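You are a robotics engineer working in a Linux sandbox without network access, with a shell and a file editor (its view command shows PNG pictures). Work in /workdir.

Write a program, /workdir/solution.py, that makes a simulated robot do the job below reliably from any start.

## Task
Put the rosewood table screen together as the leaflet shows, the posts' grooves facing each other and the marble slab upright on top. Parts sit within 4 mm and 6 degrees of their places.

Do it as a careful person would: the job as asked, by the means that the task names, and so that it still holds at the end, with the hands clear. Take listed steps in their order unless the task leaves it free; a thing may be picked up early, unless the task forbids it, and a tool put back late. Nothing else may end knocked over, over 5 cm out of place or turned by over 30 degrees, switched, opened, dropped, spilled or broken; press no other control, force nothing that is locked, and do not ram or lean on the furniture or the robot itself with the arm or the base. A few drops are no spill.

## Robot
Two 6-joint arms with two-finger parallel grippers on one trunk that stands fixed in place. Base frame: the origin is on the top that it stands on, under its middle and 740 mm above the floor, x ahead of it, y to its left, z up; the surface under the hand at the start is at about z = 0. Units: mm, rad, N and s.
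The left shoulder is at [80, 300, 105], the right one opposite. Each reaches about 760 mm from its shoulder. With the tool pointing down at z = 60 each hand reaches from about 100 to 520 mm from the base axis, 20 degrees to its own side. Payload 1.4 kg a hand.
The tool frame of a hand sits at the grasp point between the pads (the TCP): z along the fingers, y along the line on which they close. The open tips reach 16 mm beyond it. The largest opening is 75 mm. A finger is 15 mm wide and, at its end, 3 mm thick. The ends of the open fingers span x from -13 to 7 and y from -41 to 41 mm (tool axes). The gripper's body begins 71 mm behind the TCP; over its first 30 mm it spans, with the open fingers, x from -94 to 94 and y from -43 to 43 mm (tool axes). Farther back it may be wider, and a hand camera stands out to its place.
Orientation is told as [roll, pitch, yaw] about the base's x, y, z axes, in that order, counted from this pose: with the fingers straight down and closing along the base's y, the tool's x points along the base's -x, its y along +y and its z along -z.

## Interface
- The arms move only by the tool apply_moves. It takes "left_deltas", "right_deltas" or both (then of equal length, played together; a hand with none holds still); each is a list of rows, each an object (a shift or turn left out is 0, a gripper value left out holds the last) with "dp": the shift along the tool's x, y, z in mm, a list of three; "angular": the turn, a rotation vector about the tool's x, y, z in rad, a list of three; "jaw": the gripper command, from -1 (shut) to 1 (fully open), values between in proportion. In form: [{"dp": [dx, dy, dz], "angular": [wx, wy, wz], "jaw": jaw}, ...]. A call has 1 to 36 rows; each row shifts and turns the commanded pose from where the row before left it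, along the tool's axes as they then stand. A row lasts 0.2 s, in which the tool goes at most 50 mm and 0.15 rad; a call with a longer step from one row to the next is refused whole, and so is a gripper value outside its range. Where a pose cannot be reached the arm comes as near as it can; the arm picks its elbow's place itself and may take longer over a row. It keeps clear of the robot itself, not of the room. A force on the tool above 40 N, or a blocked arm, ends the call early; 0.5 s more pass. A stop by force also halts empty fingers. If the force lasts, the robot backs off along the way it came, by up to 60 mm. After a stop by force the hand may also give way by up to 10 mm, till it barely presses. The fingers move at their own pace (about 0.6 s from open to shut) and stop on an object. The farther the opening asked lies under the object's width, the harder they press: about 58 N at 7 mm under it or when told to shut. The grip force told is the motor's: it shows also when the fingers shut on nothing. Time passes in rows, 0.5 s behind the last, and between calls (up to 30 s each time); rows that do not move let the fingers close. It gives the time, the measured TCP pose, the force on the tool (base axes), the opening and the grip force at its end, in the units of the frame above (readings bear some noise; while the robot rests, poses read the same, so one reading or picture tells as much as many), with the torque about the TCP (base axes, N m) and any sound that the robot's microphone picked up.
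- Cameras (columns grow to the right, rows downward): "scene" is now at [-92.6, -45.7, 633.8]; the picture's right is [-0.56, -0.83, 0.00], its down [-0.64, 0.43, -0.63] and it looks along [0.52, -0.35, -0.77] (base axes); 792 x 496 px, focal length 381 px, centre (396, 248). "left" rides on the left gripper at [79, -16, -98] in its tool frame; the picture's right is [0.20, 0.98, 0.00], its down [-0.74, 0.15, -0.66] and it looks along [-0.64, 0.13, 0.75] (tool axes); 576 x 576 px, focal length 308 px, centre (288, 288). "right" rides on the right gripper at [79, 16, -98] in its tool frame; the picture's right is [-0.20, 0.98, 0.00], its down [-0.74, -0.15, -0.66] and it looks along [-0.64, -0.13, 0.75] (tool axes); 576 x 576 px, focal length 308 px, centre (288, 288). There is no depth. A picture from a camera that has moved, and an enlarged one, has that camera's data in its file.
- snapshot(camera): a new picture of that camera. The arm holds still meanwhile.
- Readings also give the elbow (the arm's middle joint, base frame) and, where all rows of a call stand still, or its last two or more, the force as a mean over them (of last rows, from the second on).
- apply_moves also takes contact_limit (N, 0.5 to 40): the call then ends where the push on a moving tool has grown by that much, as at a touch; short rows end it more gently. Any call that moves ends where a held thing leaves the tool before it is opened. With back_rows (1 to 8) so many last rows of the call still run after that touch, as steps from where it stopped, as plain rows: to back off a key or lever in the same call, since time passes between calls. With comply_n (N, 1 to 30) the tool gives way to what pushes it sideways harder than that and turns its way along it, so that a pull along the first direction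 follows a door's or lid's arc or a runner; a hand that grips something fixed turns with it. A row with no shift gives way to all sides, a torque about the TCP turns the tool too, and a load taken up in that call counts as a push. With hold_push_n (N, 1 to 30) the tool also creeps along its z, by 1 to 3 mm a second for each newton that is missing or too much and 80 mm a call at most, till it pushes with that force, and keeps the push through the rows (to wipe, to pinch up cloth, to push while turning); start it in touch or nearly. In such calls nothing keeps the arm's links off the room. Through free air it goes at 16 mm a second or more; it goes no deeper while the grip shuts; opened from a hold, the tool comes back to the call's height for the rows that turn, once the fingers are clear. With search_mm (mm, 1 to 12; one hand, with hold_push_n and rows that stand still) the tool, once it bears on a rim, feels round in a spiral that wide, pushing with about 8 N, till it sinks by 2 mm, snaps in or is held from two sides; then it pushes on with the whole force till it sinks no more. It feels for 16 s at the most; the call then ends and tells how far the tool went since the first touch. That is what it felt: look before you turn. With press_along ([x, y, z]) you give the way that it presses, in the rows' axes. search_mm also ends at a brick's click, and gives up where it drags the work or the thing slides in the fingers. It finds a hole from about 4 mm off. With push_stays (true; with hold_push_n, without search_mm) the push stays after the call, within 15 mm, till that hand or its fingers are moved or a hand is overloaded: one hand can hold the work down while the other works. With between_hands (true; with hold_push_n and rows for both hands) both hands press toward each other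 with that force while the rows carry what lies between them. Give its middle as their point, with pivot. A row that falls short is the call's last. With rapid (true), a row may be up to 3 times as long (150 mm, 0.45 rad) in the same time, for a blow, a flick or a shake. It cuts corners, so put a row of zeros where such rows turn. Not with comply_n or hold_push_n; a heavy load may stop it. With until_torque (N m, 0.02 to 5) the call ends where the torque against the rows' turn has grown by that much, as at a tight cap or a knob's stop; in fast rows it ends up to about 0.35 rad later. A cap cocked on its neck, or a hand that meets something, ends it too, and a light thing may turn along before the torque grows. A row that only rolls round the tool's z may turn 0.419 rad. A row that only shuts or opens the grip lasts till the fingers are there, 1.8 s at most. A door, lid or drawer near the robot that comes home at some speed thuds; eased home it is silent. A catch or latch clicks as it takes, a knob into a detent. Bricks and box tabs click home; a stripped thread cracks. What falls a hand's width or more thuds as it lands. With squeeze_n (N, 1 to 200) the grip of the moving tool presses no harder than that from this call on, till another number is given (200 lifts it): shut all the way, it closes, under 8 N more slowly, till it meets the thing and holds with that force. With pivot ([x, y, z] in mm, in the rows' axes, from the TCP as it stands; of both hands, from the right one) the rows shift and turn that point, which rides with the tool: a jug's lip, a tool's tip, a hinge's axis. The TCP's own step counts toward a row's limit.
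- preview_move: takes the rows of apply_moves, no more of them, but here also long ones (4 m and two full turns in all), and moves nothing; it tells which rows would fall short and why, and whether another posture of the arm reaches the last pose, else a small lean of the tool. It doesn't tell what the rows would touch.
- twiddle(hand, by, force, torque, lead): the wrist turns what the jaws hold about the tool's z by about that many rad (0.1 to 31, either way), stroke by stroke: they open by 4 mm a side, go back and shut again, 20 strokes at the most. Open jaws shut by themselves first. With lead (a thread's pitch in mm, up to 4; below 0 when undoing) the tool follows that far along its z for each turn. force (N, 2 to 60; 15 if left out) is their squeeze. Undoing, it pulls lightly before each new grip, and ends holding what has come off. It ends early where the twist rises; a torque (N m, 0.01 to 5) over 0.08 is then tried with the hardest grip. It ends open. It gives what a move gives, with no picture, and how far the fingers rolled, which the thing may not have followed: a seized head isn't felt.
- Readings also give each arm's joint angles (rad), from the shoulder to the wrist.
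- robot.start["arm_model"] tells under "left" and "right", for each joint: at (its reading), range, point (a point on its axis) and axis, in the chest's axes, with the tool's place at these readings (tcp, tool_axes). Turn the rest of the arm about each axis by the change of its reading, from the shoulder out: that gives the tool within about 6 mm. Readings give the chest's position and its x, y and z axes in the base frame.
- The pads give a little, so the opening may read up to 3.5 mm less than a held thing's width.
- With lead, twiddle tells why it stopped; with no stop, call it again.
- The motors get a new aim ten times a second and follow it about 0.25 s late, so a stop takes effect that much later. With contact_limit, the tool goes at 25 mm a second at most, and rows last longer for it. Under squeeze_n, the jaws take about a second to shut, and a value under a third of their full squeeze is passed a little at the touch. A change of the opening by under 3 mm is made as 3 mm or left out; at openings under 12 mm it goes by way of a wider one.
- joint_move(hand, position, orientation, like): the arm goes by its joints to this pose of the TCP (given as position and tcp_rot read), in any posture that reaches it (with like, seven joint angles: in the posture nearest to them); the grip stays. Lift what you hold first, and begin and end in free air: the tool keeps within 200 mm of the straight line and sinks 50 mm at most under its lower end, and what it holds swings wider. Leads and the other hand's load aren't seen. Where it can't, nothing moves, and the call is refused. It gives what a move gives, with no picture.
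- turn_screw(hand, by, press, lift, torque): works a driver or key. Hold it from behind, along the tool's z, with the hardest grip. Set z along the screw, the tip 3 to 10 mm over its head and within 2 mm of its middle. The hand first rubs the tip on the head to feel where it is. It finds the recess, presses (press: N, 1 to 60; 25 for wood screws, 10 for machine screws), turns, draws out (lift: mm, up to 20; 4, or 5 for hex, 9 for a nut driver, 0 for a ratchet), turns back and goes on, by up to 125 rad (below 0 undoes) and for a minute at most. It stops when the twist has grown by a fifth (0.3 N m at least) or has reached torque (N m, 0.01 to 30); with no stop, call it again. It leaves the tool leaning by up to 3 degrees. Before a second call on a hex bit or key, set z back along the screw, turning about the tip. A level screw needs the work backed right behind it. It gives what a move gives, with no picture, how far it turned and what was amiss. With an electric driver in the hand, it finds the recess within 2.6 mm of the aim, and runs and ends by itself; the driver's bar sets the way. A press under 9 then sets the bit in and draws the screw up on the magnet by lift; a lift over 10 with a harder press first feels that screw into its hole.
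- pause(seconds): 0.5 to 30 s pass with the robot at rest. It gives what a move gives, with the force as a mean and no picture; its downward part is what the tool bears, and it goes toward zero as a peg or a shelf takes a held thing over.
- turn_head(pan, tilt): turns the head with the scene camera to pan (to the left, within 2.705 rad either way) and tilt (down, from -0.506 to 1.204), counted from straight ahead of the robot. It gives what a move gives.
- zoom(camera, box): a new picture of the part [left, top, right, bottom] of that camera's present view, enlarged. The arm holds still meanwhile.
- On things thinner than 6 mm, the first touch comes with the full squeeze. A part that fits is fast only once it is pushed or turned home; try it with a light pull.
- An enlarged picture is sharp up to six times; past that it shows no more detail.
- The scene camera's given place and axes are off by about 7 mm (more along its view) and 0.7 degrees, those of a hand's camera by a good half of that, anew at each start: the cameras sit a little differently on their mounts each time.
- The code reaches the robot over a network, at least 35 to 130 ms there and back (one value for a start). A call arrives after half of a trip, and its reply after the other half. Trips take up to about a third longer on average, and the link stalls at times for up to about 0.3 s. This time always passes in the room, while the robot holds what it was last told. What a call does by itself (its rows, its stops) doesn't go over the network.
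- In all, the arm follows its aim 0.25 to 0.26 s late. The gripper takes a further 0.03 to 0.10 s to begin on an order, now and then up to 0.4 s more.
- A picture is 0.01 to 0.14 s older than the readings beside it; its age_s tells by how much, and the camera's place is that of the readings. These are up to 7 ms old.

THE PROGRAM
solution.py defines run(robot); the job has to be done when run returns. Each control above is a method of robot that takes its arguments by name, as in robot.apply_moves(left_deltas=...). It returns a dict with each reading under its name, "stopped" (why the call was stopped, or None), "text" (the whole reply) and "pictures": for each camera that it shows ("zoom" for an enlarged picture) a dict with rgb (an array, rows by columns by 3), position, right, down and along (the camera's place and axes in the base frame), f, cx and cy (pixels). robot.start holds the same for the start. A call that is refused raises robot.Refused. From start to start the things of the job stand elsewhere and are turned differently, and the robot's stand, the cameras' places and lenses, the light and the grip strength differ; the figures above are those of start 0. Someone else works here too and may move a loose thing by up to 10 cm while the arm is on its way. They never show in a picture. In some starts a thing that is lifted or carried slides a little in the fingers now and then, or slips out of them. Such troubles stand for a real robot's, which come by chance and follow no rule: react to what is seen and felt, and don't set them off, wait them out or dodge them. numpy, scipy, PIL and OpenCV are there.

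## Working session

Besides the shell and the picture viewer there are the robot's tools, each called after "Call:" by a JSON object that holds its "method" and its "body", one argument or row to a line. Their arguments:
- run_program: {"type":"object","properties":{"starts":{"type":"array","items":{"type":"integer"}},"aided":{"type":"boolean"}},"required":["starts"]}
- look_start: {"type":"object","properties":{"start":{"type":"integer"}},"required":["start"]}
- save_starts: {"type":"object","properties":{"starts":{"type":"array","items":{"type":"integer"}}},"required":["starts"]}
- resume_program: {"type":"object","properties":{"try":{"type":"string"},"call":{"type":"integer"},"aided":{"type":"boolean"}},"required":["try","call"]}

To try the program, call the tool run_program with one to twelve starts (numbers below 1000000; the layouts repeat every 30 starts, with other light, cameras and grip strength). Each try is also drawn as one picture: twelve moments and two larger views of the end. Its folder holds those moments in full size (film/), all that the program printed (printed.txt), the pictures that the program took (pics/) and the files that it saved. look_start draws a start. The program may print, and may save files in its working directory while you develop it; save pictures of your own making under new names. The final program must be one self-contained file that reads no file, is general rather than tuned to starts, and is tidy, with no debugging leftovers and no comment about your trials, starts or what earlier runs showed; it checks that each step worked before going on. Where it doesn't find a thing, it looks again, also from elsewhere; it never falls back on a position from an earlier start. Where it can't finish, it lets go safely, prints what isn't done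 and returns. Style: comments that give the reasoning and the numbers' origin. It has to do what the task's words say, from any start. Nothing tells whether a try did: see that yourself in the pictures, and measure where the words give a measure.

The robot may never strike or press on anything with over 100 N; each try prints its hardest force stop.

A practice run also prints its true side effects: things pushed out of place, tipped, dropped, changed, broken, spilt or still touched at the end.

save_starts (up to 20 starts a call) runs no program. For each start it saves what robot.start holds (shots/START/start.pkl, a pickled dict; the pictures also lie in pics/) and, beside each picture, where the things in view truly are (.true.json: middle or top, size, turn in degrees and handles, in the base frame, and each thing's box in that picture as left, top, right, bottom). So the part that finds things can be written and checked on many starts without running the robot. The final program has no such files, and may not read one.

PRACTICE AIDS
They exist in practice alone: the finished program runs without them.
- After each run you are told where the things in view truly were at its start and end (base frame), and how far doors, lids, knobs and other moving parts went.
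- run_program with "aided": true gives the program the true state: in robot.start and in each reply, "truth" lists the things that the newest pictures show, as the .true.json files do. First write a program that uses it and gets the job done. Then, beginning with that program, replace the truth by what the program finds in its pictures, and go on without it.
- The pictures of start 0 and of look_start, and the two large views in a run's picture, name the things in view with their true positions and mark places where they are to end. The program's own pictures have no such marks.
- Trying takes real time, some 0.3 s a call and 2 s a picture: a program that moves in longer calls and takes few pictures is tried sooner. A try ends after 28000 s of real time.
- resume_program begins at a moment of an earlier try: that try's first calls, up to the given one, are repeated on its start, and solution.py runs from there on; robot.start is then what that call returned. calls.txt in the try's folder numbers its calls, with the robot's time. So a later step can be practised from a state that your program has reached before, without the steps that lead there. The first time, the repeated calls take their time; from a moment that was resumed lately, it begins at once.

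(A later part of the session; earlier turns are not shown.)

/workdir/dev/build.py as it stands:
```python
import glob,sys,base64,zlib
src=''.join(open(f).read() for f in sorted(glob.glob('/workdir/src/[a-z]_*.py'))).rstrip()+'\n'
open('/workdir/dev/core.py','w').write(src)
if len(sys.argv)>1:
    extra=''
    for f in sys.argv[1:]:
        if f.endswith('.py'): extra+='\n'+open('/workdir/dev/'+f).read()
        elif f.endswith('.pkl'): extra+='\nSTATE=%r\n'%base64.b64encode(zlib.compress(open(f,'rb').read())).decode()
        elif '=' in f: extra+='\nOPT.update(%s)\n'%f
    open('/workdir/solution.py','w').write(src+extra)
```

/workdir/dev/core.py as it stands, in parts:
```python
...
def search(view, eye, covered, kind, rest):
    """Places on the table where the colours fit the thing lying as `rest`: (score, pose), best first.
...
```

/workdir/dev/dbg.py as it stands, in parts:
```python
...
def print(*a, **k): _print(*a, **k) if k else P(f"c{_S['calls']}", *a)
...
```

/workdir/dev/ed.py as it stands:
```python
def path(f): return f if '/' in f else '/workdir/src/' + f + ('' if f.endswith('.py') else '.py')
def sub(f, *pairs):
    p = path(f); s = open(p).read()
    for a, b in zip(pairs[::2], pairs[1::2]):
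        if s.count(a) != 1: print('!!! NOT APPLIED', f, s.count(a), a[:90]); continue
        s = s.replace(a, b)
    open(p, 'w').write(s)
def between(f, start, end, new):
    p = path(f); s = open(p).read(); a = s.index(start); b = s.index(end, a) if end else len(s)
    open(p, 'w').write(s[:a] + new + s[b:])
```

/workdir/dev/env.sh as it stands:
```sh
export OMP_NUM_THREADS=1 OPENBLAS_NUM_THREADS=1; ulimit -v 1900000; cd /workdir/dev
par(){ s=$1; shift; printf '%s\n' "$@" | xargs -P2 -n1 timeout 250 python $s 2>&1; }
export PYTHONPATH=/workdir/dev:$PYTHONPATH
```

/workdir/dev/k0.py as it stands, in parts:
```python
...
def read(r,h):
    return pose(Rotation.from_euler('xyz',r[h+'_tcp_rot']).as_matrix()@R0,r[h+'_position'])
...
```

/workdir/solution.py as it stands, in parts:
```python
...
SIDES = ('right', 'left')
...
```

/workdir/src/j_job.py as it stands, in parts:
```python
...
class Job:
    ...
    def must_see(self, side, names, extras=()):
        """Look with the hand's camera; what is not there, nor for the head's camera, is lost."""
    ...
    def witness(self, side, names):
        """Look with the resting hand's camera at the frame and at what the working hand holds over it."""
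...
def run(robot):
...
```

```bash
cd /workdir/dev; . ./env.sh; sed -n '/def lower/,/def posts/p' ../src/j_job.py | sed -n '14,70p'; ./lg 74_start209 478 545 "jaw" | cut -c1-140
```

```text
                    aside = about(way[-1][:3] @ [*point, 1], step) @ first
                    if sways is None:
                        arm.line(aside @ way, CREEP, touch, point)
                    else:
                        give = GIVE
                        self.rub(arm, aside @ way[-1], point, step.any(), sways)
                else:
                    return

    def way_down(self, name, spot):
        """The hand's pose over a spot and the stages from there, as things are now believed to be."""
        belief, depth = self.belief, depth_of(name, spot)
        goal, held = belief.pose(spot.parent) @ spot.pose, belief.local[name]
        hand = goal @ inverse(held)
        foot = apply(inverse(hand), np.r_[goal[:2, 3], apply(goal, shape_of(name).corners)[:, 2].min()][None])[0]
        if spot.parent is None:
            if kind_of(name) == 'bracket':
                # Its weight is near the straight edge.  Let go with a lean of 6 degrees that way it
                # falls, but so it does on the rebound from a lean of 1 degree the other way.
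                hand = goal @ turn(Y, 2 * DEG) @ inverse(held)
            return shift(z=HOVER) @ hand, descent(hand, foot, 0.0)
        lengthwise, across, _, roll, pitch, yaw = np.kron(np.eye(2), goal[:3, :3].T)    # twists in the part's axes
        if spot.parent == 'holder' or name not in BARS:
            tries = [(x * lengthwise + y * across, radius * np.diag([1, 1, 0, 0, 0, 1.3 * DEG])[[0, 1, 5]])
                     for x, y, radius in PEG_TRIES]
            mouth = Stage([shift(z=depth - 5.5) @ hand], foot, 3.0, tries)
            return shift(z=depth + HOVER) @ hand, [mouth, *descent(hand, foot, depth - 5.5, tries[:3])]
        # The posts may lean a little, so the bar is lined up with the mouths of their grooves.
        ends = apply(inverse(spot.pose), self.post_tops())[:, :2]
        span = ends[0] - ends[1]
        mouths = goal @ shift(*ends.mean(0), depth) @ turn(Z, np.arctan(span[1] / span[0]))
        near = np.sign(inverse(held)[0, 0])    # the end on the camera's side goes first
        aside, rise = END_GAP + TENON_X - abs(span[0]) / 2, TENON_X * SLANT
        over, first, home, second = (
            mouths @ shift(near * x, 0, z) @ turn(Y, near * SLANT) @ inverse(held) for x, z in (
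                (-aside, rise + HOVER), (-aside, rise - 5), (max(aside, 0), rise - 5), (max(aside, 0), -rise - 5)))
        # The second end moves across only by turning about the first.  The slab is held by its top,
        # and turns a little between the pads at each landing; soon a new look serves better than a try.
        tries = BAR_TRIES[:4 if name == 'slab' else None]
        stages = [Stage(way, held[:3] @ [end * TENON_X, 0, 0, 1], 2.8,
                        [(y * sideways - x * end * lengthwise, None) for x, y in tries], TOUCH)
                  for way, end, sideways in (([over, first], near, across),
                                             ([home, second], -near, across - near * yaw / (2 * TENON_X)))]
        # In the grooves it can only bind, like a drawer; then it is rocked.
        rocks = [(np.zeros(6), size * np.array([across, pitch * DEG, roll * DEG / 2])) for size in (2.0, 3.0, 4.0)]
        # An end that has missed its groove just pushes the post aside; swung across, it snaps in.
        swings = np.interp(np.arange(33), [0, 6, 18, 28, 32], [0, 3.5, -3.5, 1.5, 0]) / TENON_X
        swung = mouths @ shift(z=np.linspace(-9, -18, 33)) @ turn(Z, swings)
        stages.append(Stage(swung @ inverse(held), foot, 5.0, rocks))
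        down = descent(shift(z=spot.drop) @ hand, foot, depth - 18 - spot.drop, rocks)
        return over, [*stages, down[0]._replace(afresh=True), *down[1:]]

    def posts(self):
[479] fit 223 c479 r holder True 0.70/0.76 sh0.10 f 308 [-1. -1. -0.9 -0.1 0.2 -0.1]
[479] fit 224 c479 r slab True 0.72/0.71/0.76 sh0.26 f 308 [0.1 0. -0. -0. -0. 0.1]
[480] line to [279. -80.8 177.1] miss [-0.4 -0.5 0.1] F [2.5 0.2 1.7] w 29.9
[481] fit 225 c481 r holder True 0.86/0.93 sh0.16 f 308 [-0.1 0.4 0.2 0. -0. 0.1]
[481] fit 226 c481 r slab True 0.81/0.91/0.93 sh0.32 f 308 [0.1 0. 0. -0. 0. 0. ]
[482] line to [278.9 -80.7 167.1] miss [-0. 0.1 -0.3] F [2.3 0.4 1.9] w 29.9
[482] settled [-0. 0.1 -0.3] rot [0.2 0.1 0. ] F [2.3 0.4 1.9]
[483] line to [278.9 -80.7 155.1] miss [0.5 -0.5 -1.5] F [1.3 0.8 -0.1] w 29.9
[485] line to [277.9 -80. 182.1] miss [-1.2 -1.8 2.3] F [0. 0.6 -4.7] w 13.6
[486] line to [277.9 -80. 198.1] miss [-2.3 -0.8 0.8] F [-1.8 1.1 -5.1] w 13.6
[487] fit 227 c487 r slab True 0.79/0.78/0.84 sh0.44 f 374 [1.1 -0.4 -0.4 -0.1 -0.2 -0.3]
[488] fit 228 c488 s post1 True 0.62/0.64/0.63/0.64 sh0.60 f 1211 [-0. 0. 0. -0.1 -0.2 -0. ]
[488] fit 229 c488 s post2 True 0.73/0.73/0.73/0.73 sh0.76 f 1211 [0. -0. 0. 0.1 0.1 -0.4]
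[488] fit 230 c488 s stand True 0.61/0.61 sh0.56 f 1211 [-0. -0. -0. -0. 0. -0.1]
[492] fit 231 c492 r slab True 0.67/0.75/0.78 sh0.44 f 384 [-0.2 0.1 0.2 0. 0.1 -0. ]
[493] fit 232 c493 s stand True 0.61/0.61 sh0.63 f 1203 [-0. -0. -0. -0. 0. 0.]
[494] line to [300.5 -340.9 317.2] miss [-1.5 1.4 -0.2] F [0.2 -1.5 0.1] w 13.6
[495] fit 233 c495 r slab True 0.71/0.75/0.79 sh0.44 f 384 [-0. -0. 0.1 0. 0.1 -0. ]
[496] fit 234 c496 s stand True 0.61/0.61 sh0.62 f 1203 [-0. -0. 0. -0. 0. -0.]
[496] tops [74.4 -0.2] [-73.8 -0.3]
[497] line to [293.1 -343.5 315.1] miss [-0.9 0.6 -1.2] F [0.7 -0.9 0. ] w 13.6
[498] line to [293.1 -343.5 315.1] miss [-0.4 1.8 -0.5] F [1.3 -0.3 -1.4] w 13.6
[499] line to [293.1 -343.5 315.1] miss [-0.4 -2.3 -0.8] F [-0.1 -0.9 -0.5] w 13.6
[500] line to [293.1 -343.5 315.1] miss [0.3 -1.1 0.1] F [0.2 -1.1 -1.4] w 13.6
[500] settled [-0.1 -1.3 0.3] rot [0.4 0.2 0. ] F [0.2 -1.1 -1.4]
[501] fit 235 c501 s slab True-MOVED 0.68/0.74/0.74 sh0.79 f 749 [-0.6 -2.6 -1.2 -0.9 0.3 0.3]
[501] fit 236 c501 s stand True 0.64/0.65 sh0.62 f 749 [-0. 0. -0. -0. 0. -0.]
[504] fit 237 c504 l stand True 0.40/0.40 sh0.57 f 451 [-14.3 -1.2 13.2 -2.2 -1.1 0.2]
[505] fit 238 c505 l stand True 0.54/0.55 sh0.57 f 368 [0.7 -2. -0.3 -0.5 -0.2 0.4]
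[505] fit 239 c505 l post1 True 0.59/0.64/0.64/0.64 sh0.53 f 368 [0. 0. -0.1 -0. 0. 0.2]
[505] fit 240 c505 l post2 True 0.68/0.72/0.69/0.72 sh0.57 f 368 [0. -0. -0.2 -0.1 -0.1 -0.3]
[505] fit 241 c505 l slab True 0.72/0.77/0.77 sh0.45 f 368 [-0.8 0.3 0.3 0. 0.1 -0.1]
[508] fit 242 c508 r slab True-MOVED 0.45/0.76/0.77 sh0.44 f 389 [2.1 0.8 1.7 0.3 -0.7 -0.1]
[509] fit 243 c509 s stand True 0.60/0.60 sh0.62 f 1201 [-0.7 0.9 -0. -0. 0. -0.1]
[509] tops [74.4 -0.2] [-73.9 -0.2]
[510] line to [292.6 -343.5 314.7] miss [0.6 -0. -0.5] F [-0.8 -1. -0.3] w 13.6
[511] line to [292.6 -343.5 314.7] miss [0. 0.3 1.1] F [-0.1 -0.6 -2.4] w 13.6
[511] settled [-0.1 -0. 1.2] rot [-0.2 0.1 -0.1] F [-0.1 -0.6 -2.4]
[511] tops [74.4 -0.2] [-73.9 -0.2]
[512] ## enter [-2. 1.2 -5.2]
[512] line to [292.6 -343.6 301.7] miss [0.2 0. -5.9] F [0.3 0.5 1.1] w 13.6
[513] ## enter [-2.2 -0.2 -4.8]
[513] line to [293.5 -343.3 301.7] miss [-0.4 -0.5 -5.4] F [-0.9 -0.3 3.1] w 13.6
[514] ## enter [-2.5 0.9 -4.8]
[514] line to [292.9 -341.4 301.7] miss [-0.4 -0.5 -5.4] F [-0.6 -0.2 2.1] w 13.6
[515] ## enter [-3. 3.3 -4.1]
[515] line to [294.2 -345.2 301.7] miss [-0.1 0.7 -4.8] F [0. 0.1 1.6] w 13.6
[516] ## enter [-1.7 0.6 -4.1]
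[516] line to [295.4 -342.6 301.7] miss [-0.1 -0.7 -4.6] F [-0.7 -0.6 1.5] w 13.6
[516] ## c516 The slab does not go home.
[517] line to [295.6 -342. 313.1] miss [-1.1 1.1 1.3] F [0.1 0.6 -5.6] w 13.6
[519] fit 244 c519 s stand risenFalse 0.54/0.55 sh0.58 f 1332 [-0.1 0.2 0.1 0. 0.1 -0. ]
[520] line to [295.6 -342. 329.1] miss [-1.6 0.7 1.2] F [-0.5 0.3 -6.7] w 13.6
[521] fit 245 c521 r slab True 0.69/0.76/0.76 sh0.43 f 373 [0. -0.1 0.5 -0. -0. 0. ]
[522] fit 246 c522 s post1 True 0.60/0.64/0.61/0.64 sh0.62 f 1211 [-0. 0. 0. -0.1 -0.6 0.1]
[522] fit 247 c522 s post2 True 0.70/0.71/0.70/0.71 sh0.76 f 1211 [0. -0. 0. 0.1 0. -0.3]
[522] fit 248 c522 s stand True 0.59/0.59 sh0.63 f 1211 [-0. 0.1 0. -0. 0. -0. ]
[525] fit 249 c525 r slab True 0.73/0.76/0.76 sh0.43 f 375 [-0.1 0.1 0.3 0. 0. 0. ]
[526] fit 250 c526 s stand True 0.59/0.59 sh0.63 f 1201 [-0. -0. 0. -0. 0. -0.]
[527] line to [300. -340.9 316.1] miss [-1.7 -0.4 -1.8] F [0. -3.7 0.5] w 13.6
[528] fit 251 c528 r slab True 0.73/0.76/0.76 sh0.43 f 376 [-0.1 0. 0.1 0. 0.1 0. ]
[529] fit 252 c529 s stand True 0.59/0.59 sh0.62 f 1201 [-0. -0. -0. -0. 0. -0.]
[529] tops [75.3 -0.2] [-73.9 -0.3]
[530] line to [292.7 -343.5 314. ] miss [-0.3 0.4 -1.2] F [0.7 0. -0.4] w 13.6
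[531] line to [292.7 -343.5 314. ] miss [-1. -0.5 -0.9] F [0. -1.6 -0.9] w 13.6
[532] line to [292.7 -343.5 314. ] miss [-0.4 0.8 -0.1] F [-0.5 -2. -1.1] w 13.6
[532] settled [-0.8 0.2 0.1] rot [-0.1 0.2 -0.2] F [-0.5 -2. -1.1]
[533] fit 253 c533 s slab True 0.72/0.75/0.75 sh0.79 f 739 [-4.3 -0.5 -1.8 -0.1 1.5 0.2]
[533] fit 254 c533 s stand True 0.64/0.64 sh0.62 f 739 [0. 0. -0. -0. 0. 0.]
[536] fit 255 c536 l stand True 0.53/0.53 sh0.58 f 519 [0.8 -1.6 -0.3 -0.1 -0.1 0.2]
[537] fit 256 c537 l stand True 0.54/0.54 sh0.57 f 369 [0. -0.1 0. -0.1 -0. 0.2]
[537] fit 257 c537 l post1 True 0.62/0.62/0.61/0.62 sh0.52 f 369 [-0. -0. 0. -0. 0. 0.3]
[537] fit 258 c537 l post2 True 0.53/0.62/0.55/0.62 sh0.60 f 369 [0. -0. 0.1 -0. -0. -0.1]
[537] fit 259 c537 l slab True 0.75/0.80/0.80 sh0.58 f 369 [-0.4 0.3 0.2 0. 0.1 -0. ]
[540] fit 260 c540 r slab True 0.61/0.72/0.75 sh0.42 f 388 [0.1 -0. 0.1 -0. -0. 0. ]
[541] fit 261 c541 s stand True 0.59/0.59 sh0.62 f 1201 [-0.2 0.4 0. -0. 0. -0.2]
[541] tops [75.3 -0.2] [-73.9 -0.3]
[542] line to [292.9 -343.8 315.6] miss [-0.4 0.4 0.7] F [-0.6 -0.4 -1.6] w 13.6
[543] line to [292.9 -343.8 315.6] miss [0.6 0.9 -1. ] F [0.8 -0.3 -2.6] w 13.6
[544] line to [292.9 -343.8 315.6] miss [-0.7 -3. -0. ] F [-0.7 -1.7 -1. ] w 13.6
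[545] line to [292.9 -343.8 315.6] miss [0.4 0.4 0. ] F [0.2 0.7 0.7] w 13.6
[545] settled [0.7 -0.1 -0. ] rot [-0.1 -0. -0.2] F [0.2 0.7 0.7]
[545] tops [75.3 -0.2] [-73.9 -0.3]
```

```bash
cd /workdir/dev; . ./env.sh; ./lg 74_start202 552 612 "jaw" | grep -v "line to" | cut -c1-140
```

```text
[553] settled [0.1 -2.4 -1.3] rot [0.4 -0. -0. ] F [0.2 -1.6 -0.4]
[554] fit 247 c554 s slab True 0.77/0.78/0.78 sh0.79 f 858 [-0.2 -2.6 0.2 -0.6 -0.7 -0.2]
[554] fit 248 c554 s stand True 0.65/0.65 sh0.51 f 858 [0. 0. -0. -0. 0. 0.]
[557] fit 249 c557 l stand True 0.55/0.55 sh0.58 f 452 [3. -10.1 -0.8 0.1 -2. 1.5]
[558] fit 250 c558 l stand True 0.54/0.54 sh0.58 f 381 [0. -0. 0.1 -0. -0. 0.1]
[558] fit 251 c558 l post1 True 0.54/0.62/0.57/0.62 sh0.64 f 381 [-0. 0.1 0.1 -0. -0.1 -0.4]
[558] fit 252 c558 l post2 True 0.64/0.65/0.65/0.65 sh0.49 f 381 [-0. 0. -0. -0. -0.1 0.3]
[558] fit 253 c558 l slab True 0.67/0.75/0.75 sh0.59 f 381 [-0.1 0.3 0.2 0.1 0.2 -0. ]
[561] fit 254 c561 r slab True-MOVED 0.67/0.77/0.83 sh0.37 f 308 [2.5 0. 1. 0. -0.7 0.1]
[562] fit 255 c562 s stand True 0.60/0.60 sh0.51 f 1460 [0.1 0. -0. 0. 0. -0.1]
[562] tops [-74.8 -0.2] [74.1 -0.3]
[566] settled [0.4 0. -0.4] rot [0.1 -0.2 0.1] F [0.2 -3.5 0.2]
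[566] tops [-74.8 -0.2] [74.1 -0.3]
[567] ## enter [-2.7 3. -3.9]
[568] ## enter [-1.5 1. -3.3]
[569] ## enter [-1.4 0.6 -2.9]
[570] ## enter [-1.1 3.9 -2.8]
[571] ## enter [-0.7 0.6 -2.4]
[572] ## enter [-8. 1.3 -12.8]
[573] ## enter [-5.1 -0.6 -11.1]
[574] ## enter [-4.1 2.6 -9.2]
[576] ## enter [-3.6 3.4 -8.6]
[577] ## enter [-3.6 2.4 -8. ]
[577] ## c577 The slab does not go home.
[580] fit 256 c580 s stand risenFalse 0.53/0.55 sh0.48 f 1602 [-0.1 -0.1 0. 0.1 0.2 -0. ]
[582] fit 257 c582 r slab True-MOVED 0.27/0.50/0.69 sh0.39 f 348 [-15. -0.1 3.2 -0. 5.5 -0. ]
[583] fit 258 c583 s post1 True 0.50/0.64/0.52/0.66 sh0.32 f 1471 [-0. -0. 0. 0.3 -0.2 -0.1]
[583] fit 259 c583 s post2 True 0.69/0.70/0.69/0.71 sh0.62 f 1471 [-0. 0. 0. -0.2 -0.2 0.3]
[583] fit 260 c583 s stand True 0.57/0.57 sh0.51 f 1471 [0. -0.1 -0. -0. 0. 0. ]
[586] fit 261 c586 r slab True 0.69/0.75/0.80 sh0.39 f 308 [-2. 0.2 -0.6 0.1 0.9 0. ]
[587] fit 262 c587 s stand True 0.56/0.57 sh0.52 f 1466 [0. -0. -0. -0. 0. -0.]
[589] fit 263 c589 r slab True 0.70/0.76/0.81 sh0.39 f 308 [-1.3 0.2 -0.4 0.1 0.6 0. ]
[590] fit 264 c590 s stand True 0.56/0.56 sh0.53 f 1466 [0. -0. -0. -0. 0. -0.]
[590] tops [-74.4 -0.7] [74.5 -0.4]
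[592] settled [-0.7 0.4 0.4] rot [-0.1 0.4 -0. ] F [1.1 0.7 -3.8]
[593] fit 265 c593 s slab True 0.78/0.79/0.79 sh0.73 f 840 [-7.9 0.4 -2.6 0.2 3.1 0.2]
[593] fit 266 c593 s stand True 0.64/0.64 sh0.48 f 840 [0. -0. -0. -0. 0. 0.]
[596] fit 267 c596 l stand True 0.52/0.52 sh0.57 f 575 [-0.8 1.3 -0.6 0.2 0.1 -0.4]
[597] fit 268 c597 l stand True 0.51/0.51 sh0.57 f 382 [-0.1 -0.1 -0.1 0. -0. 0.1]
[597] fit 269 c597 l post1 True 0.61/0.64/0.63/0.65 sh0.62 f 382 [-0.1 0. -0.1 -0.1 -0.1 -0.3]
[597] fit 270 c597 l post2 True 0.63/0.61/0.64/0.61 sh0.62 f 382 [-0. -0. -0.3 0. -0.1 0.2]
[597] fit 271 c597 l slab True 0.68/0.70/0.70 sh0.52 f 382 [-0.4 0.6 0.3 0. 0.1 -0. ]
[600] fit 272 c600 r slab True 0.81/0.85/0.87 sh0.39 f 308 [0. -0. 0.2 -0. -0. 0. ]
[601] fit 273 c601 s stand True 0.57/0.57 sh0.48 f 1460 [-0.1 0. -0. 0. 0. 0.1]
[601] tops [-74.5 -0.6] [74.6 -0.4]
[603] settled [0.3 0.4 0. ] rot [-0.2 0.2 0.3] F [1.8 -0.9 -1.5]
[603] tops [-74.5 -0.6] [74.6 -0.4]
[604] ## enter [-0.9 -0.2 1.1]
[605] ## enter [0.7 -0.2 1. ]
```

```bash
cd /workdir/dev; . ./env.sh; cat > slabs.py <<'EOF'
import glob,re,sys
for f in sorted(glob.glob(f'/workdir/runs/{sys.argv[1]}/log.txt')):
    L=open(f).read().split('\n'); run=f.split('/')[3]; side=None; cur=[]; out=[]
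    for l in L:
        m=re.search(r'plan\(.*\) (\w+):(\w)',l)
        if m: side=m.group(2) if m.group(1)=='slab' else None; cur=[]
        if not side: continue
        m=re.match(r'\[(\d+)\]\s+fit \d+ c\d+ (\w) slab (\S+) ([\d./]+) sh([\d.]+) f (\d+) \[(.*)\]',l)
        if m:
            o=[float(x) for x in m.group(7).split()]; cam=m.group(2); cam='H' if cam==side else 's' if cam=='s' else 'W'
            if cur and cur[-1][0]=='e': out.append(cur); cur=[]
            cur.append(f"{cam}{'*' if 'MOVED' in m.group(3) else ''}({o[0]:+.1f},{o[1]:+.1f},{o[2]:+.1f})")
        m=re.search(r'## enter \[(.*)\]',l)
        if m: cur.append('e%.0f'%float(m.group(1).split()[2]))
    if cur and cur[-1][0]=='e': out.append(cur)
    for c in out:
        k=next(i for i,x in enumerate(c) if x[0]=='e'); print(run[4:],*c[max(k-4,0):])
EOF
python slabs.py '07[2-5]*'
```

```text
start190 H(-0.0,-0.1,+0.0) H(-0.0,-0.1,+0.0) W(+0.0,-1.3,+0.5) H(+0.0,-0.1,-0.2) e-1 e2
start192 H(-0.0,+0.1,+0.2) s(-3.0,+1.1,-1.9) W(-1.7,-0.6,+1.5) H(+0.1,+0.0,-0.2) e-0 e1
start193 H(+0.1,+0.1,+0.0) s(+1.0,-1.3,+0.5) W(-0.3,-0.2,+0.6) H(+0.1,+0.0,+0.0) e0 e2
start194 H(-0.0,-0.0,-0.0) s(-0.3,-0.2,-0.2) W(-1.0,-0.5,+0.6) H(+0.1,+0.1,+0.3) e1 e2
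start195 H(+0.0,+0.0,+0.2) s(+0.3,-0.0,+0.3) W(-0.8,-0.9,+0.2) H(+0.0,+0.0,+0.1) e-0 e1
start196 H(-0.6,-0.1,+0.5) H(-0.1,-0.4,-0.0) H(-0.1,-0.2,+0.0) H(-0.1,-0.2,+0.0) e0 e1
start197 H(-0.0,+0.0,+0.2) s(+1.4,+0.4,+0.4) W(-0.7,-0.3,+0.3) H(-0.0,-0.1,+0.0) e0 e2
start198 H(-0.0,-0.0,+0.0) s(+0.1,-2.0,-0.0) W(-0.5,-0.4,-0.3) H(+0.1,-0.0,+0.2) e0 e3
start199 H(-0.0,+0.1,+0.0) s(-0.2,-0.4,-0.3) W(-0.8,-0.2,+0.2) H(+0.1,+0.0,-0.0) e1 e2
start191 H(+0.2,+0.1,+0.1) H(+0.1,+0.1,+0.0) W(-1.1,-2.8,+0.8) H(+0.1,+0.1,+0.0) e0 e1
start200 H(+0.0,+0.1,+0.1) H(+0.0,+0.0,+0.0) W(+0.5,-0.9,+0.9) H(+0.0,-0.0,-0.1) e2 e2
start202 H(+0.2,+0.0,+0.3) s(-0.2,-2.6,+0.2) W(-0.1,+0.3,+0.2) H*(+2.5,+0.0,+1.0) e-4 e-3 e-3 e-3 e-2 e-13 e-11 e-9 e-9 e-8
start202 H(-1.3,+0.2,-0.4) s(-7.9,+0.4,-2.6) W(-0.4,+0.6,+0.3) H(+0.0,-0.0,+0.2) e1 e1
start203 H(+0.1,+0.1,+0.0) H(+0.1,+0.1,+0.0) W(-0.3,-0.9,+0.6) H(+0.2,+0.1,-0.0) e0 e-0
start204 H(+0.1,+0.2,+0.1) s(+1.0,-0.5,+0.5) W(+0.3,+0.6,+1.9) H*(+1.6,+0.3,+0.2) e1 e2
start205 H(+0.0,-0.1,+0.1) s(+0.2,-1.6,-0.0) W(-0.6,+0.1,+0.4) H(+0.1,+0.0,-0.0) e-0 e1
start206 H(+0.1,+0.0,+0.1) s(+0.7,-0.6,+0.2) W(-0.1,-0.0,+0.1) H(+0.1,+0.0,+0.0) e0 e2
start207 H(+0.4,+0.2,+0.1) s(+1.5,-1.5,+0.2) W(-0.7,-1.0,+0.8) H(-0.0,+0.0,-0.2) e2 e2
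start208 H(-0.2,+0.1,-0.1) H(-0.2,+0.1,-0.0) W(-1.9,-1.4,+0.5) H(+0.0,+0.1,+0.0) e2 e0
start209 H(-0.0,-0.0,+0.1) s*(-0.6,-2.6,-1.2) W(-0.8,+0.3,+0.3) H*(+2.1,+0.8,+1.7) e-5 e-5 e-5 e-4 e-4
start209 H(-0.1,+0.0,+0.1) s(-4.3,-0.5,-1.8) W(-0.4,+0.3,+0.2) H(+0.1,-0.0,+0.1) e-1 e1
start201 H(+0.0,-0.1,+0.1) s(+0.4,+0.3,+0.2) W(-0.6,-0.2,+0.2) H(+0.1,+0.0,-0.0) e1 e2
```

```bash
cd /workdir; grep -n "witness" src/*.py; grep -n "def put" -A95 src/j_job.py
```

```text
src/j_job.py:406:    def witness(self, side, names):
src/j_job.py:448:            self.witness(SIDES[1 - SIDES.index(side)], [*posts, name])
421:    def put(self, move, spot):
422-        """Carry the held part to a spot and let it down; tells whether it went home."""
423-        name, side = move[:2]
424-        arm, belief = self.arms[side], self.belief
425-        names = [name, spot.parent] if spot.parent else [name]
426-        posts = self.posts() if spot.parent == 'stand' and kind_of(name) in BARS else []
427-        if posts:
428-            self.unsettle()
429-            self.eyes.look('scene', [*posts, 'stand'])
430-
431-        def entry():
432-            pose = entry_of(name, belief.pose(spot.parent) @ spot.pose, spot.parent == 'stand')
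433-            return pose @ inverse(belief.local[name])
434-
435-        def line_up():
436-            over, stages = self.way_down(name, spot)
437-            arm.settle(over, UP, 1.0 if spot.parent else 2.0, stages[0].point)
438-
439-        self.go(side, arm.joints_for(along(spot.laden_way, entry())[-1]))
440-        self.must_see(side, names, posts)
441-        arm.line([*along(spot.laden_way, entry())[-2::-1], shift(z=6) @ entry()], 8.0)
442-        if spot.parent or kind_of(name) in TOPPLING:
443-            self.must_see(side, names, posts)
444-            line_up()
445-            # The hand's camera judges distance along its view poorly; the head's looks across it.
446-            self.eyes.look('scene', names)
447-        if name == 'slab' and posts:    # it hides its foot from the one camera, and the hand does from the other
448-            self.witness(SIDES[1 - SIDES.index(side)], [*posts, name])
449-        self.must_see(side, names, posts)
450-        if posts and self.top_bar() and self.splayed():
451-            raise Trouble('the posts are splayed')
452-        line_up()
453-        self.lower(arm, self.way_down(name, spot)[1])
454-        # Once it is well in, it is let go even if it binds: it sinks by itself, or can be pressed later.
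455-        height = (belief.pose(name) - belief.pose(spot.parent) @ spot.pose)[2, 3]
456-        return height < max(depth_of(name, spot) - (14.0 if posts else 7.5), 4.0)
457-
458-    def let_go(self, move, spot):
459-        name, side, grasp = move[:3]
460-        arm, belief = self.arms[side], self.belief
461-        belief.load[side], end = NO_LOAD, arm.pose()
462-        arm.line(end)    # takes the push off
463-        belief.put(name, spot.parent, spot.pose, spread(0.2, 0.2))
464-        belief.loosen(name, 0.1 * self.eyes.freedoms(name)[0])
465-        arm.set_opening(grasp.opening)
466-        arm.line(shift(*20 * unit(spot.open_way[0])) @ end)
467-        arm.line(along(spot.open_way, end), 8.0)
468-        self.must_see(side, [spot.parent, name] if spot.parent else [name])
469-
470-    def is_in(self, name, spot):
471-        """Whether a held part is so far down in a spot that it can only be drawn straight out."""
472-        if spot.parent not in self.belief.parent:
473-            return False
474-        *aside, height = (self.belief.pose(name) - self.belief.pose(spot.parent) @ spot.pose)[:3, 3]
475-        return np.hypot(*aside) < 12 and height < depth_of(name, spot)
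476-
477-    def carry(self, move, source, target):
478-        """Take the held part to the target; if it will not go in, back to where it came from."""
479-        arm, at = self.arms[move.side], source
480-        for spot in [target] * (5 if move.name == 'slab' else 2) + [source]:
481-            try:
482-                if at:
483-                    self.lift(move, at)
484-                else:
485-                    self.back_out(arm)
486-                at = None
487-                if spot.parent in (None, *self.belief.parent):
488-                    at = spot
489-                    if self.put(move, spot):
490-                        break
491-                    print(f'The {move.name} does not go home.')
492-            except Trouble as trouble:
493-                if not holds(arm, move.grasp):
494-                    raise
495-                print(f'Trouble: {trouble}.')
496-                at = at if at and self.is_in(move.name, at) else None
497-        else:
498-            raise Trouble(f'the {move.name} can be put nowhere')
499-        self.let_go(move, spot)
500-        if spot is source:
501-            raise Trouble(f'the {move.name} had to be put back')
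502-
503-    def true_up(self, move, target):
504-        """Slide the slab over its seat, which takes rail and posts along, and press it down."""
505-        self.truings += 1
506-        stages = self.way_down('slab', target)[1]
507-        self.arms[move.side].line(stages[-1].way)
508-        self.lower(self.arms[move.side], [stages[-1]._replace(tries=stages[2].tries)])
509-        self.let_go(move, target)
510-
511-    def drag(self, move, target):
512-        """Slide the stand with its parts to the target."""
513-        arm, belief = self.arms[move.side], self.belief
514-        start = belief.pose('stand')
515-        way = np.concatenate([start[None], straight(start, target.pose, 20, 0.1)]) @ inverse(belief.local['stand'])
516-        try:
```

```bash
cd /workdir; sed -n 395,456p src/j_job.py; grep -n "def must_see" -A40 src/j_job.py
```

```text
        self.eyes.unproven.remove(name)

    def inspect(self):
        """Measure the posts and the top bar with a hand's camera too: the head may see them only end on."""
        names = [*self.posts(), *self.top_bar()]
        self.unsettle(names)
        if side := self.peek([self.broadside(self.space(side)) for side in sorted(self.practised)]):
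            self.eyes.look(side, ['stand', *names])
        self.use(None)
        self.eyes.look('scene', ['stand', *names])

    def witness(self, side, names):
        """Look with the resting hand's camera at the frame and at what the working hand holds over it."""
        things = {name: self.belief.pose(name) for name in self.belief.things()}
        arm, space, skin = self.arms[side], self.room.space(side, bodies_of(things), False), hand_skin(side, WIDEST)
        _, postures, merits = self.broadside(space)
        for q in postures[np.argsort(-merits)[:20]]:
            if corners := space.route(arm.joints(), q, skin, 35.0):
                try:
                    arm.swing(corners)
                    if self.eyes.look(side, ['stand'])['stand']:
                        self.eyes.look(side, ['stand', *names])
                finally:
                    arm.travel(space, self.room.parked[side], skin, (35.0, ROOMY, 6.0))
                return

    def put(self, move, spot):
        """Carry the held part to a spot and let it down; tells whether it went home."""
        name, side = move[:2]
        arm, belief = self.arms[side], self.belief
        names = [name, spot.parent] if spot.parent else [name]
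        posts = self.posts() if spot.parent == 'stand' and kind_of(name) in BARS else []
        if posts:
            self.unsettle()
            self.eyes.look('scene', [*posts, 'stand'])

        def entry():
            pose = entry_of(name, belief.pose(spot.parent) @ spot.pose, spot.parent == 'stand')
            return pose @ inverse(belief.local[name])

        def line_up():
            over, stages = self.way_down(name, spot)
            arm.settle(over, UP, 1.0 if spot.parent else 2.0, stages[0].point)

        self.go(side, arm.joints_for(along(spot.laden_way, entry())[-1]))
        self.must_see(side, names, posts)
        arm.line([*along(spot.laden_way, entry())[-2::-1], shift(z=6) @ entry()], 8.0)
        if spot.parent or kind_of(name) in TOPPLING:
            self.must_see(side, names, posts)
            line_up()
            # The hand's camera judges distance along its view poorly; the head's looks across it.
            self.eyes.look('scene', names)
        if name == 'slab' and posts:    # it hides its foot from the one camera, and the hand does from the other
            self.witness(SIDES[1 - SIDES.index(side)], [*posts, name])
        self.must_see(side, names, posts)
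        if posts and self.top_bar() and self.splayed():
            raise Trouble('the posts are splayed')
        line_up()
        self.lower(arm, self.way_down(name, spot)[1])
        # Once it is well in, it is let go even if it binds: it sinks by itself, or can be pressed later.
        height = (belief.pose(name) - belief.pose(spot.parent) @ spot.pose)[2, 3]
        return height < max(depth_of(name, spot) - (14.0 if posts else 7.5), 4.0)
196:    def must_see(self, side, names, extras=()):
197-        """Look with the hand's camera; what is not there, nor for the head's camera, is lost."""
198-        seen = self.eyes.look(side, [*extras, *names])
199-        for name in names:
200-            if seen[name] is False or seen[name] is None and self.belief.parent[name] is None:
201-                there = self.eyes.look('scene', [name])[name]
202-                if not there and seen[name] is False:
203-                    if self.belief.parent[name] != side:
204-                        self.eyes.refute(name)
205-                    raise Trouble(f'the {name} is not where it was')
206-                # If the hand's camera still misses so large a thing, the fault is in the arm's model.
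207-                if name in PLACES and seen[name] is False and self.eyes.look(side, names)[name] is False:
208-                    self.eyes.mistrust(side)
209-                    self.practised.discard(side)
210-                    raise Trouble(f"the {side} camera and the head's disagree about the {name}")
211-
212-    # ----- Handling
213-
214-    def grip(self, move, spot):
215-        name, side, grasp = move[:3]
216-        arm, belief = self.arms[side], self.belief
217-        names = [spot.parent, name] if spot.parent else [name]
218-        if name == 'panel':
219-            belief.relabel(name, min(PANEL_TURNS, key=lambda turned: gap(belief.local[name] @ turned, spot.pose)[1]))
220-        # Of a thin part that lies flat the fingers get only the upper edge, unless they touch the table.
221-        flat = kind_of(name) in TOPPLING and abs(belief.pose(name)[2, Y]) > 0.7
222-        on_part, way = inverse(belief.pose(name)) @ shift(z=-TIP_CLEAR * flat) @ move.hand, spot.open_way
223-
224-        def hand(back=0.0):
225-            return shift(*back * unit(way[0])) @ belief.pose(name) @ on_part
226-
227-        arm.set_opening(grasp.opening)
228-        self.go(side, arm.joints_for(along(way, hand())[-1]))
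229-        self.must_see(side, names)
230-        arm.line([*along(way, hand())[-2::-1], hand(22.0)], 10.0)
231-        self.must_see(side, names)
232-        arm.settle(hand(RUN_UP), way[0], 1.2)
233-        arm.line(hand())
234-        if np.linalg.norm(arm.miss(hand())) > 2.0:
235-            arm.learn(hand())
236-            arm.line(hand())
```

```bash
cd /workdir/dev; . ./env.sh; python - <<'E'
from ed import *
p='/workdir/src/j_job.py'
s=open(p).read()
old="""        if name == 'slab' and posts:    # it hides its foot from the one camera, and the hand does from the other
            self.witness(SIDES[1 - SIDES.index(side)], [*posts, name])
        self.must_see(side, names, posts)
"""
new="""        self.must_see(side, names, posts)
        if name == 'slab' and posts:    # it hides its foot from the one camera, and the hand does from the other
            self.witness(SIDES[1 - SIDES.index(side)], [*posts, name])
"""
assert s.count(old)==1
open(p,'w').write(s.replace(old,new))
E
awk 'length>120 {print FILENAME": "FNR}' ../src/*.py; cp -r ../src src_bak20; python build.py final; python -m pyflakes ../solution.py 2>&1 | head; wc ../solution.py; python build.py dbg.py
```

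```text
python3.13: No module named pyflakes
  3107  21098 168151 ../solution.py
```

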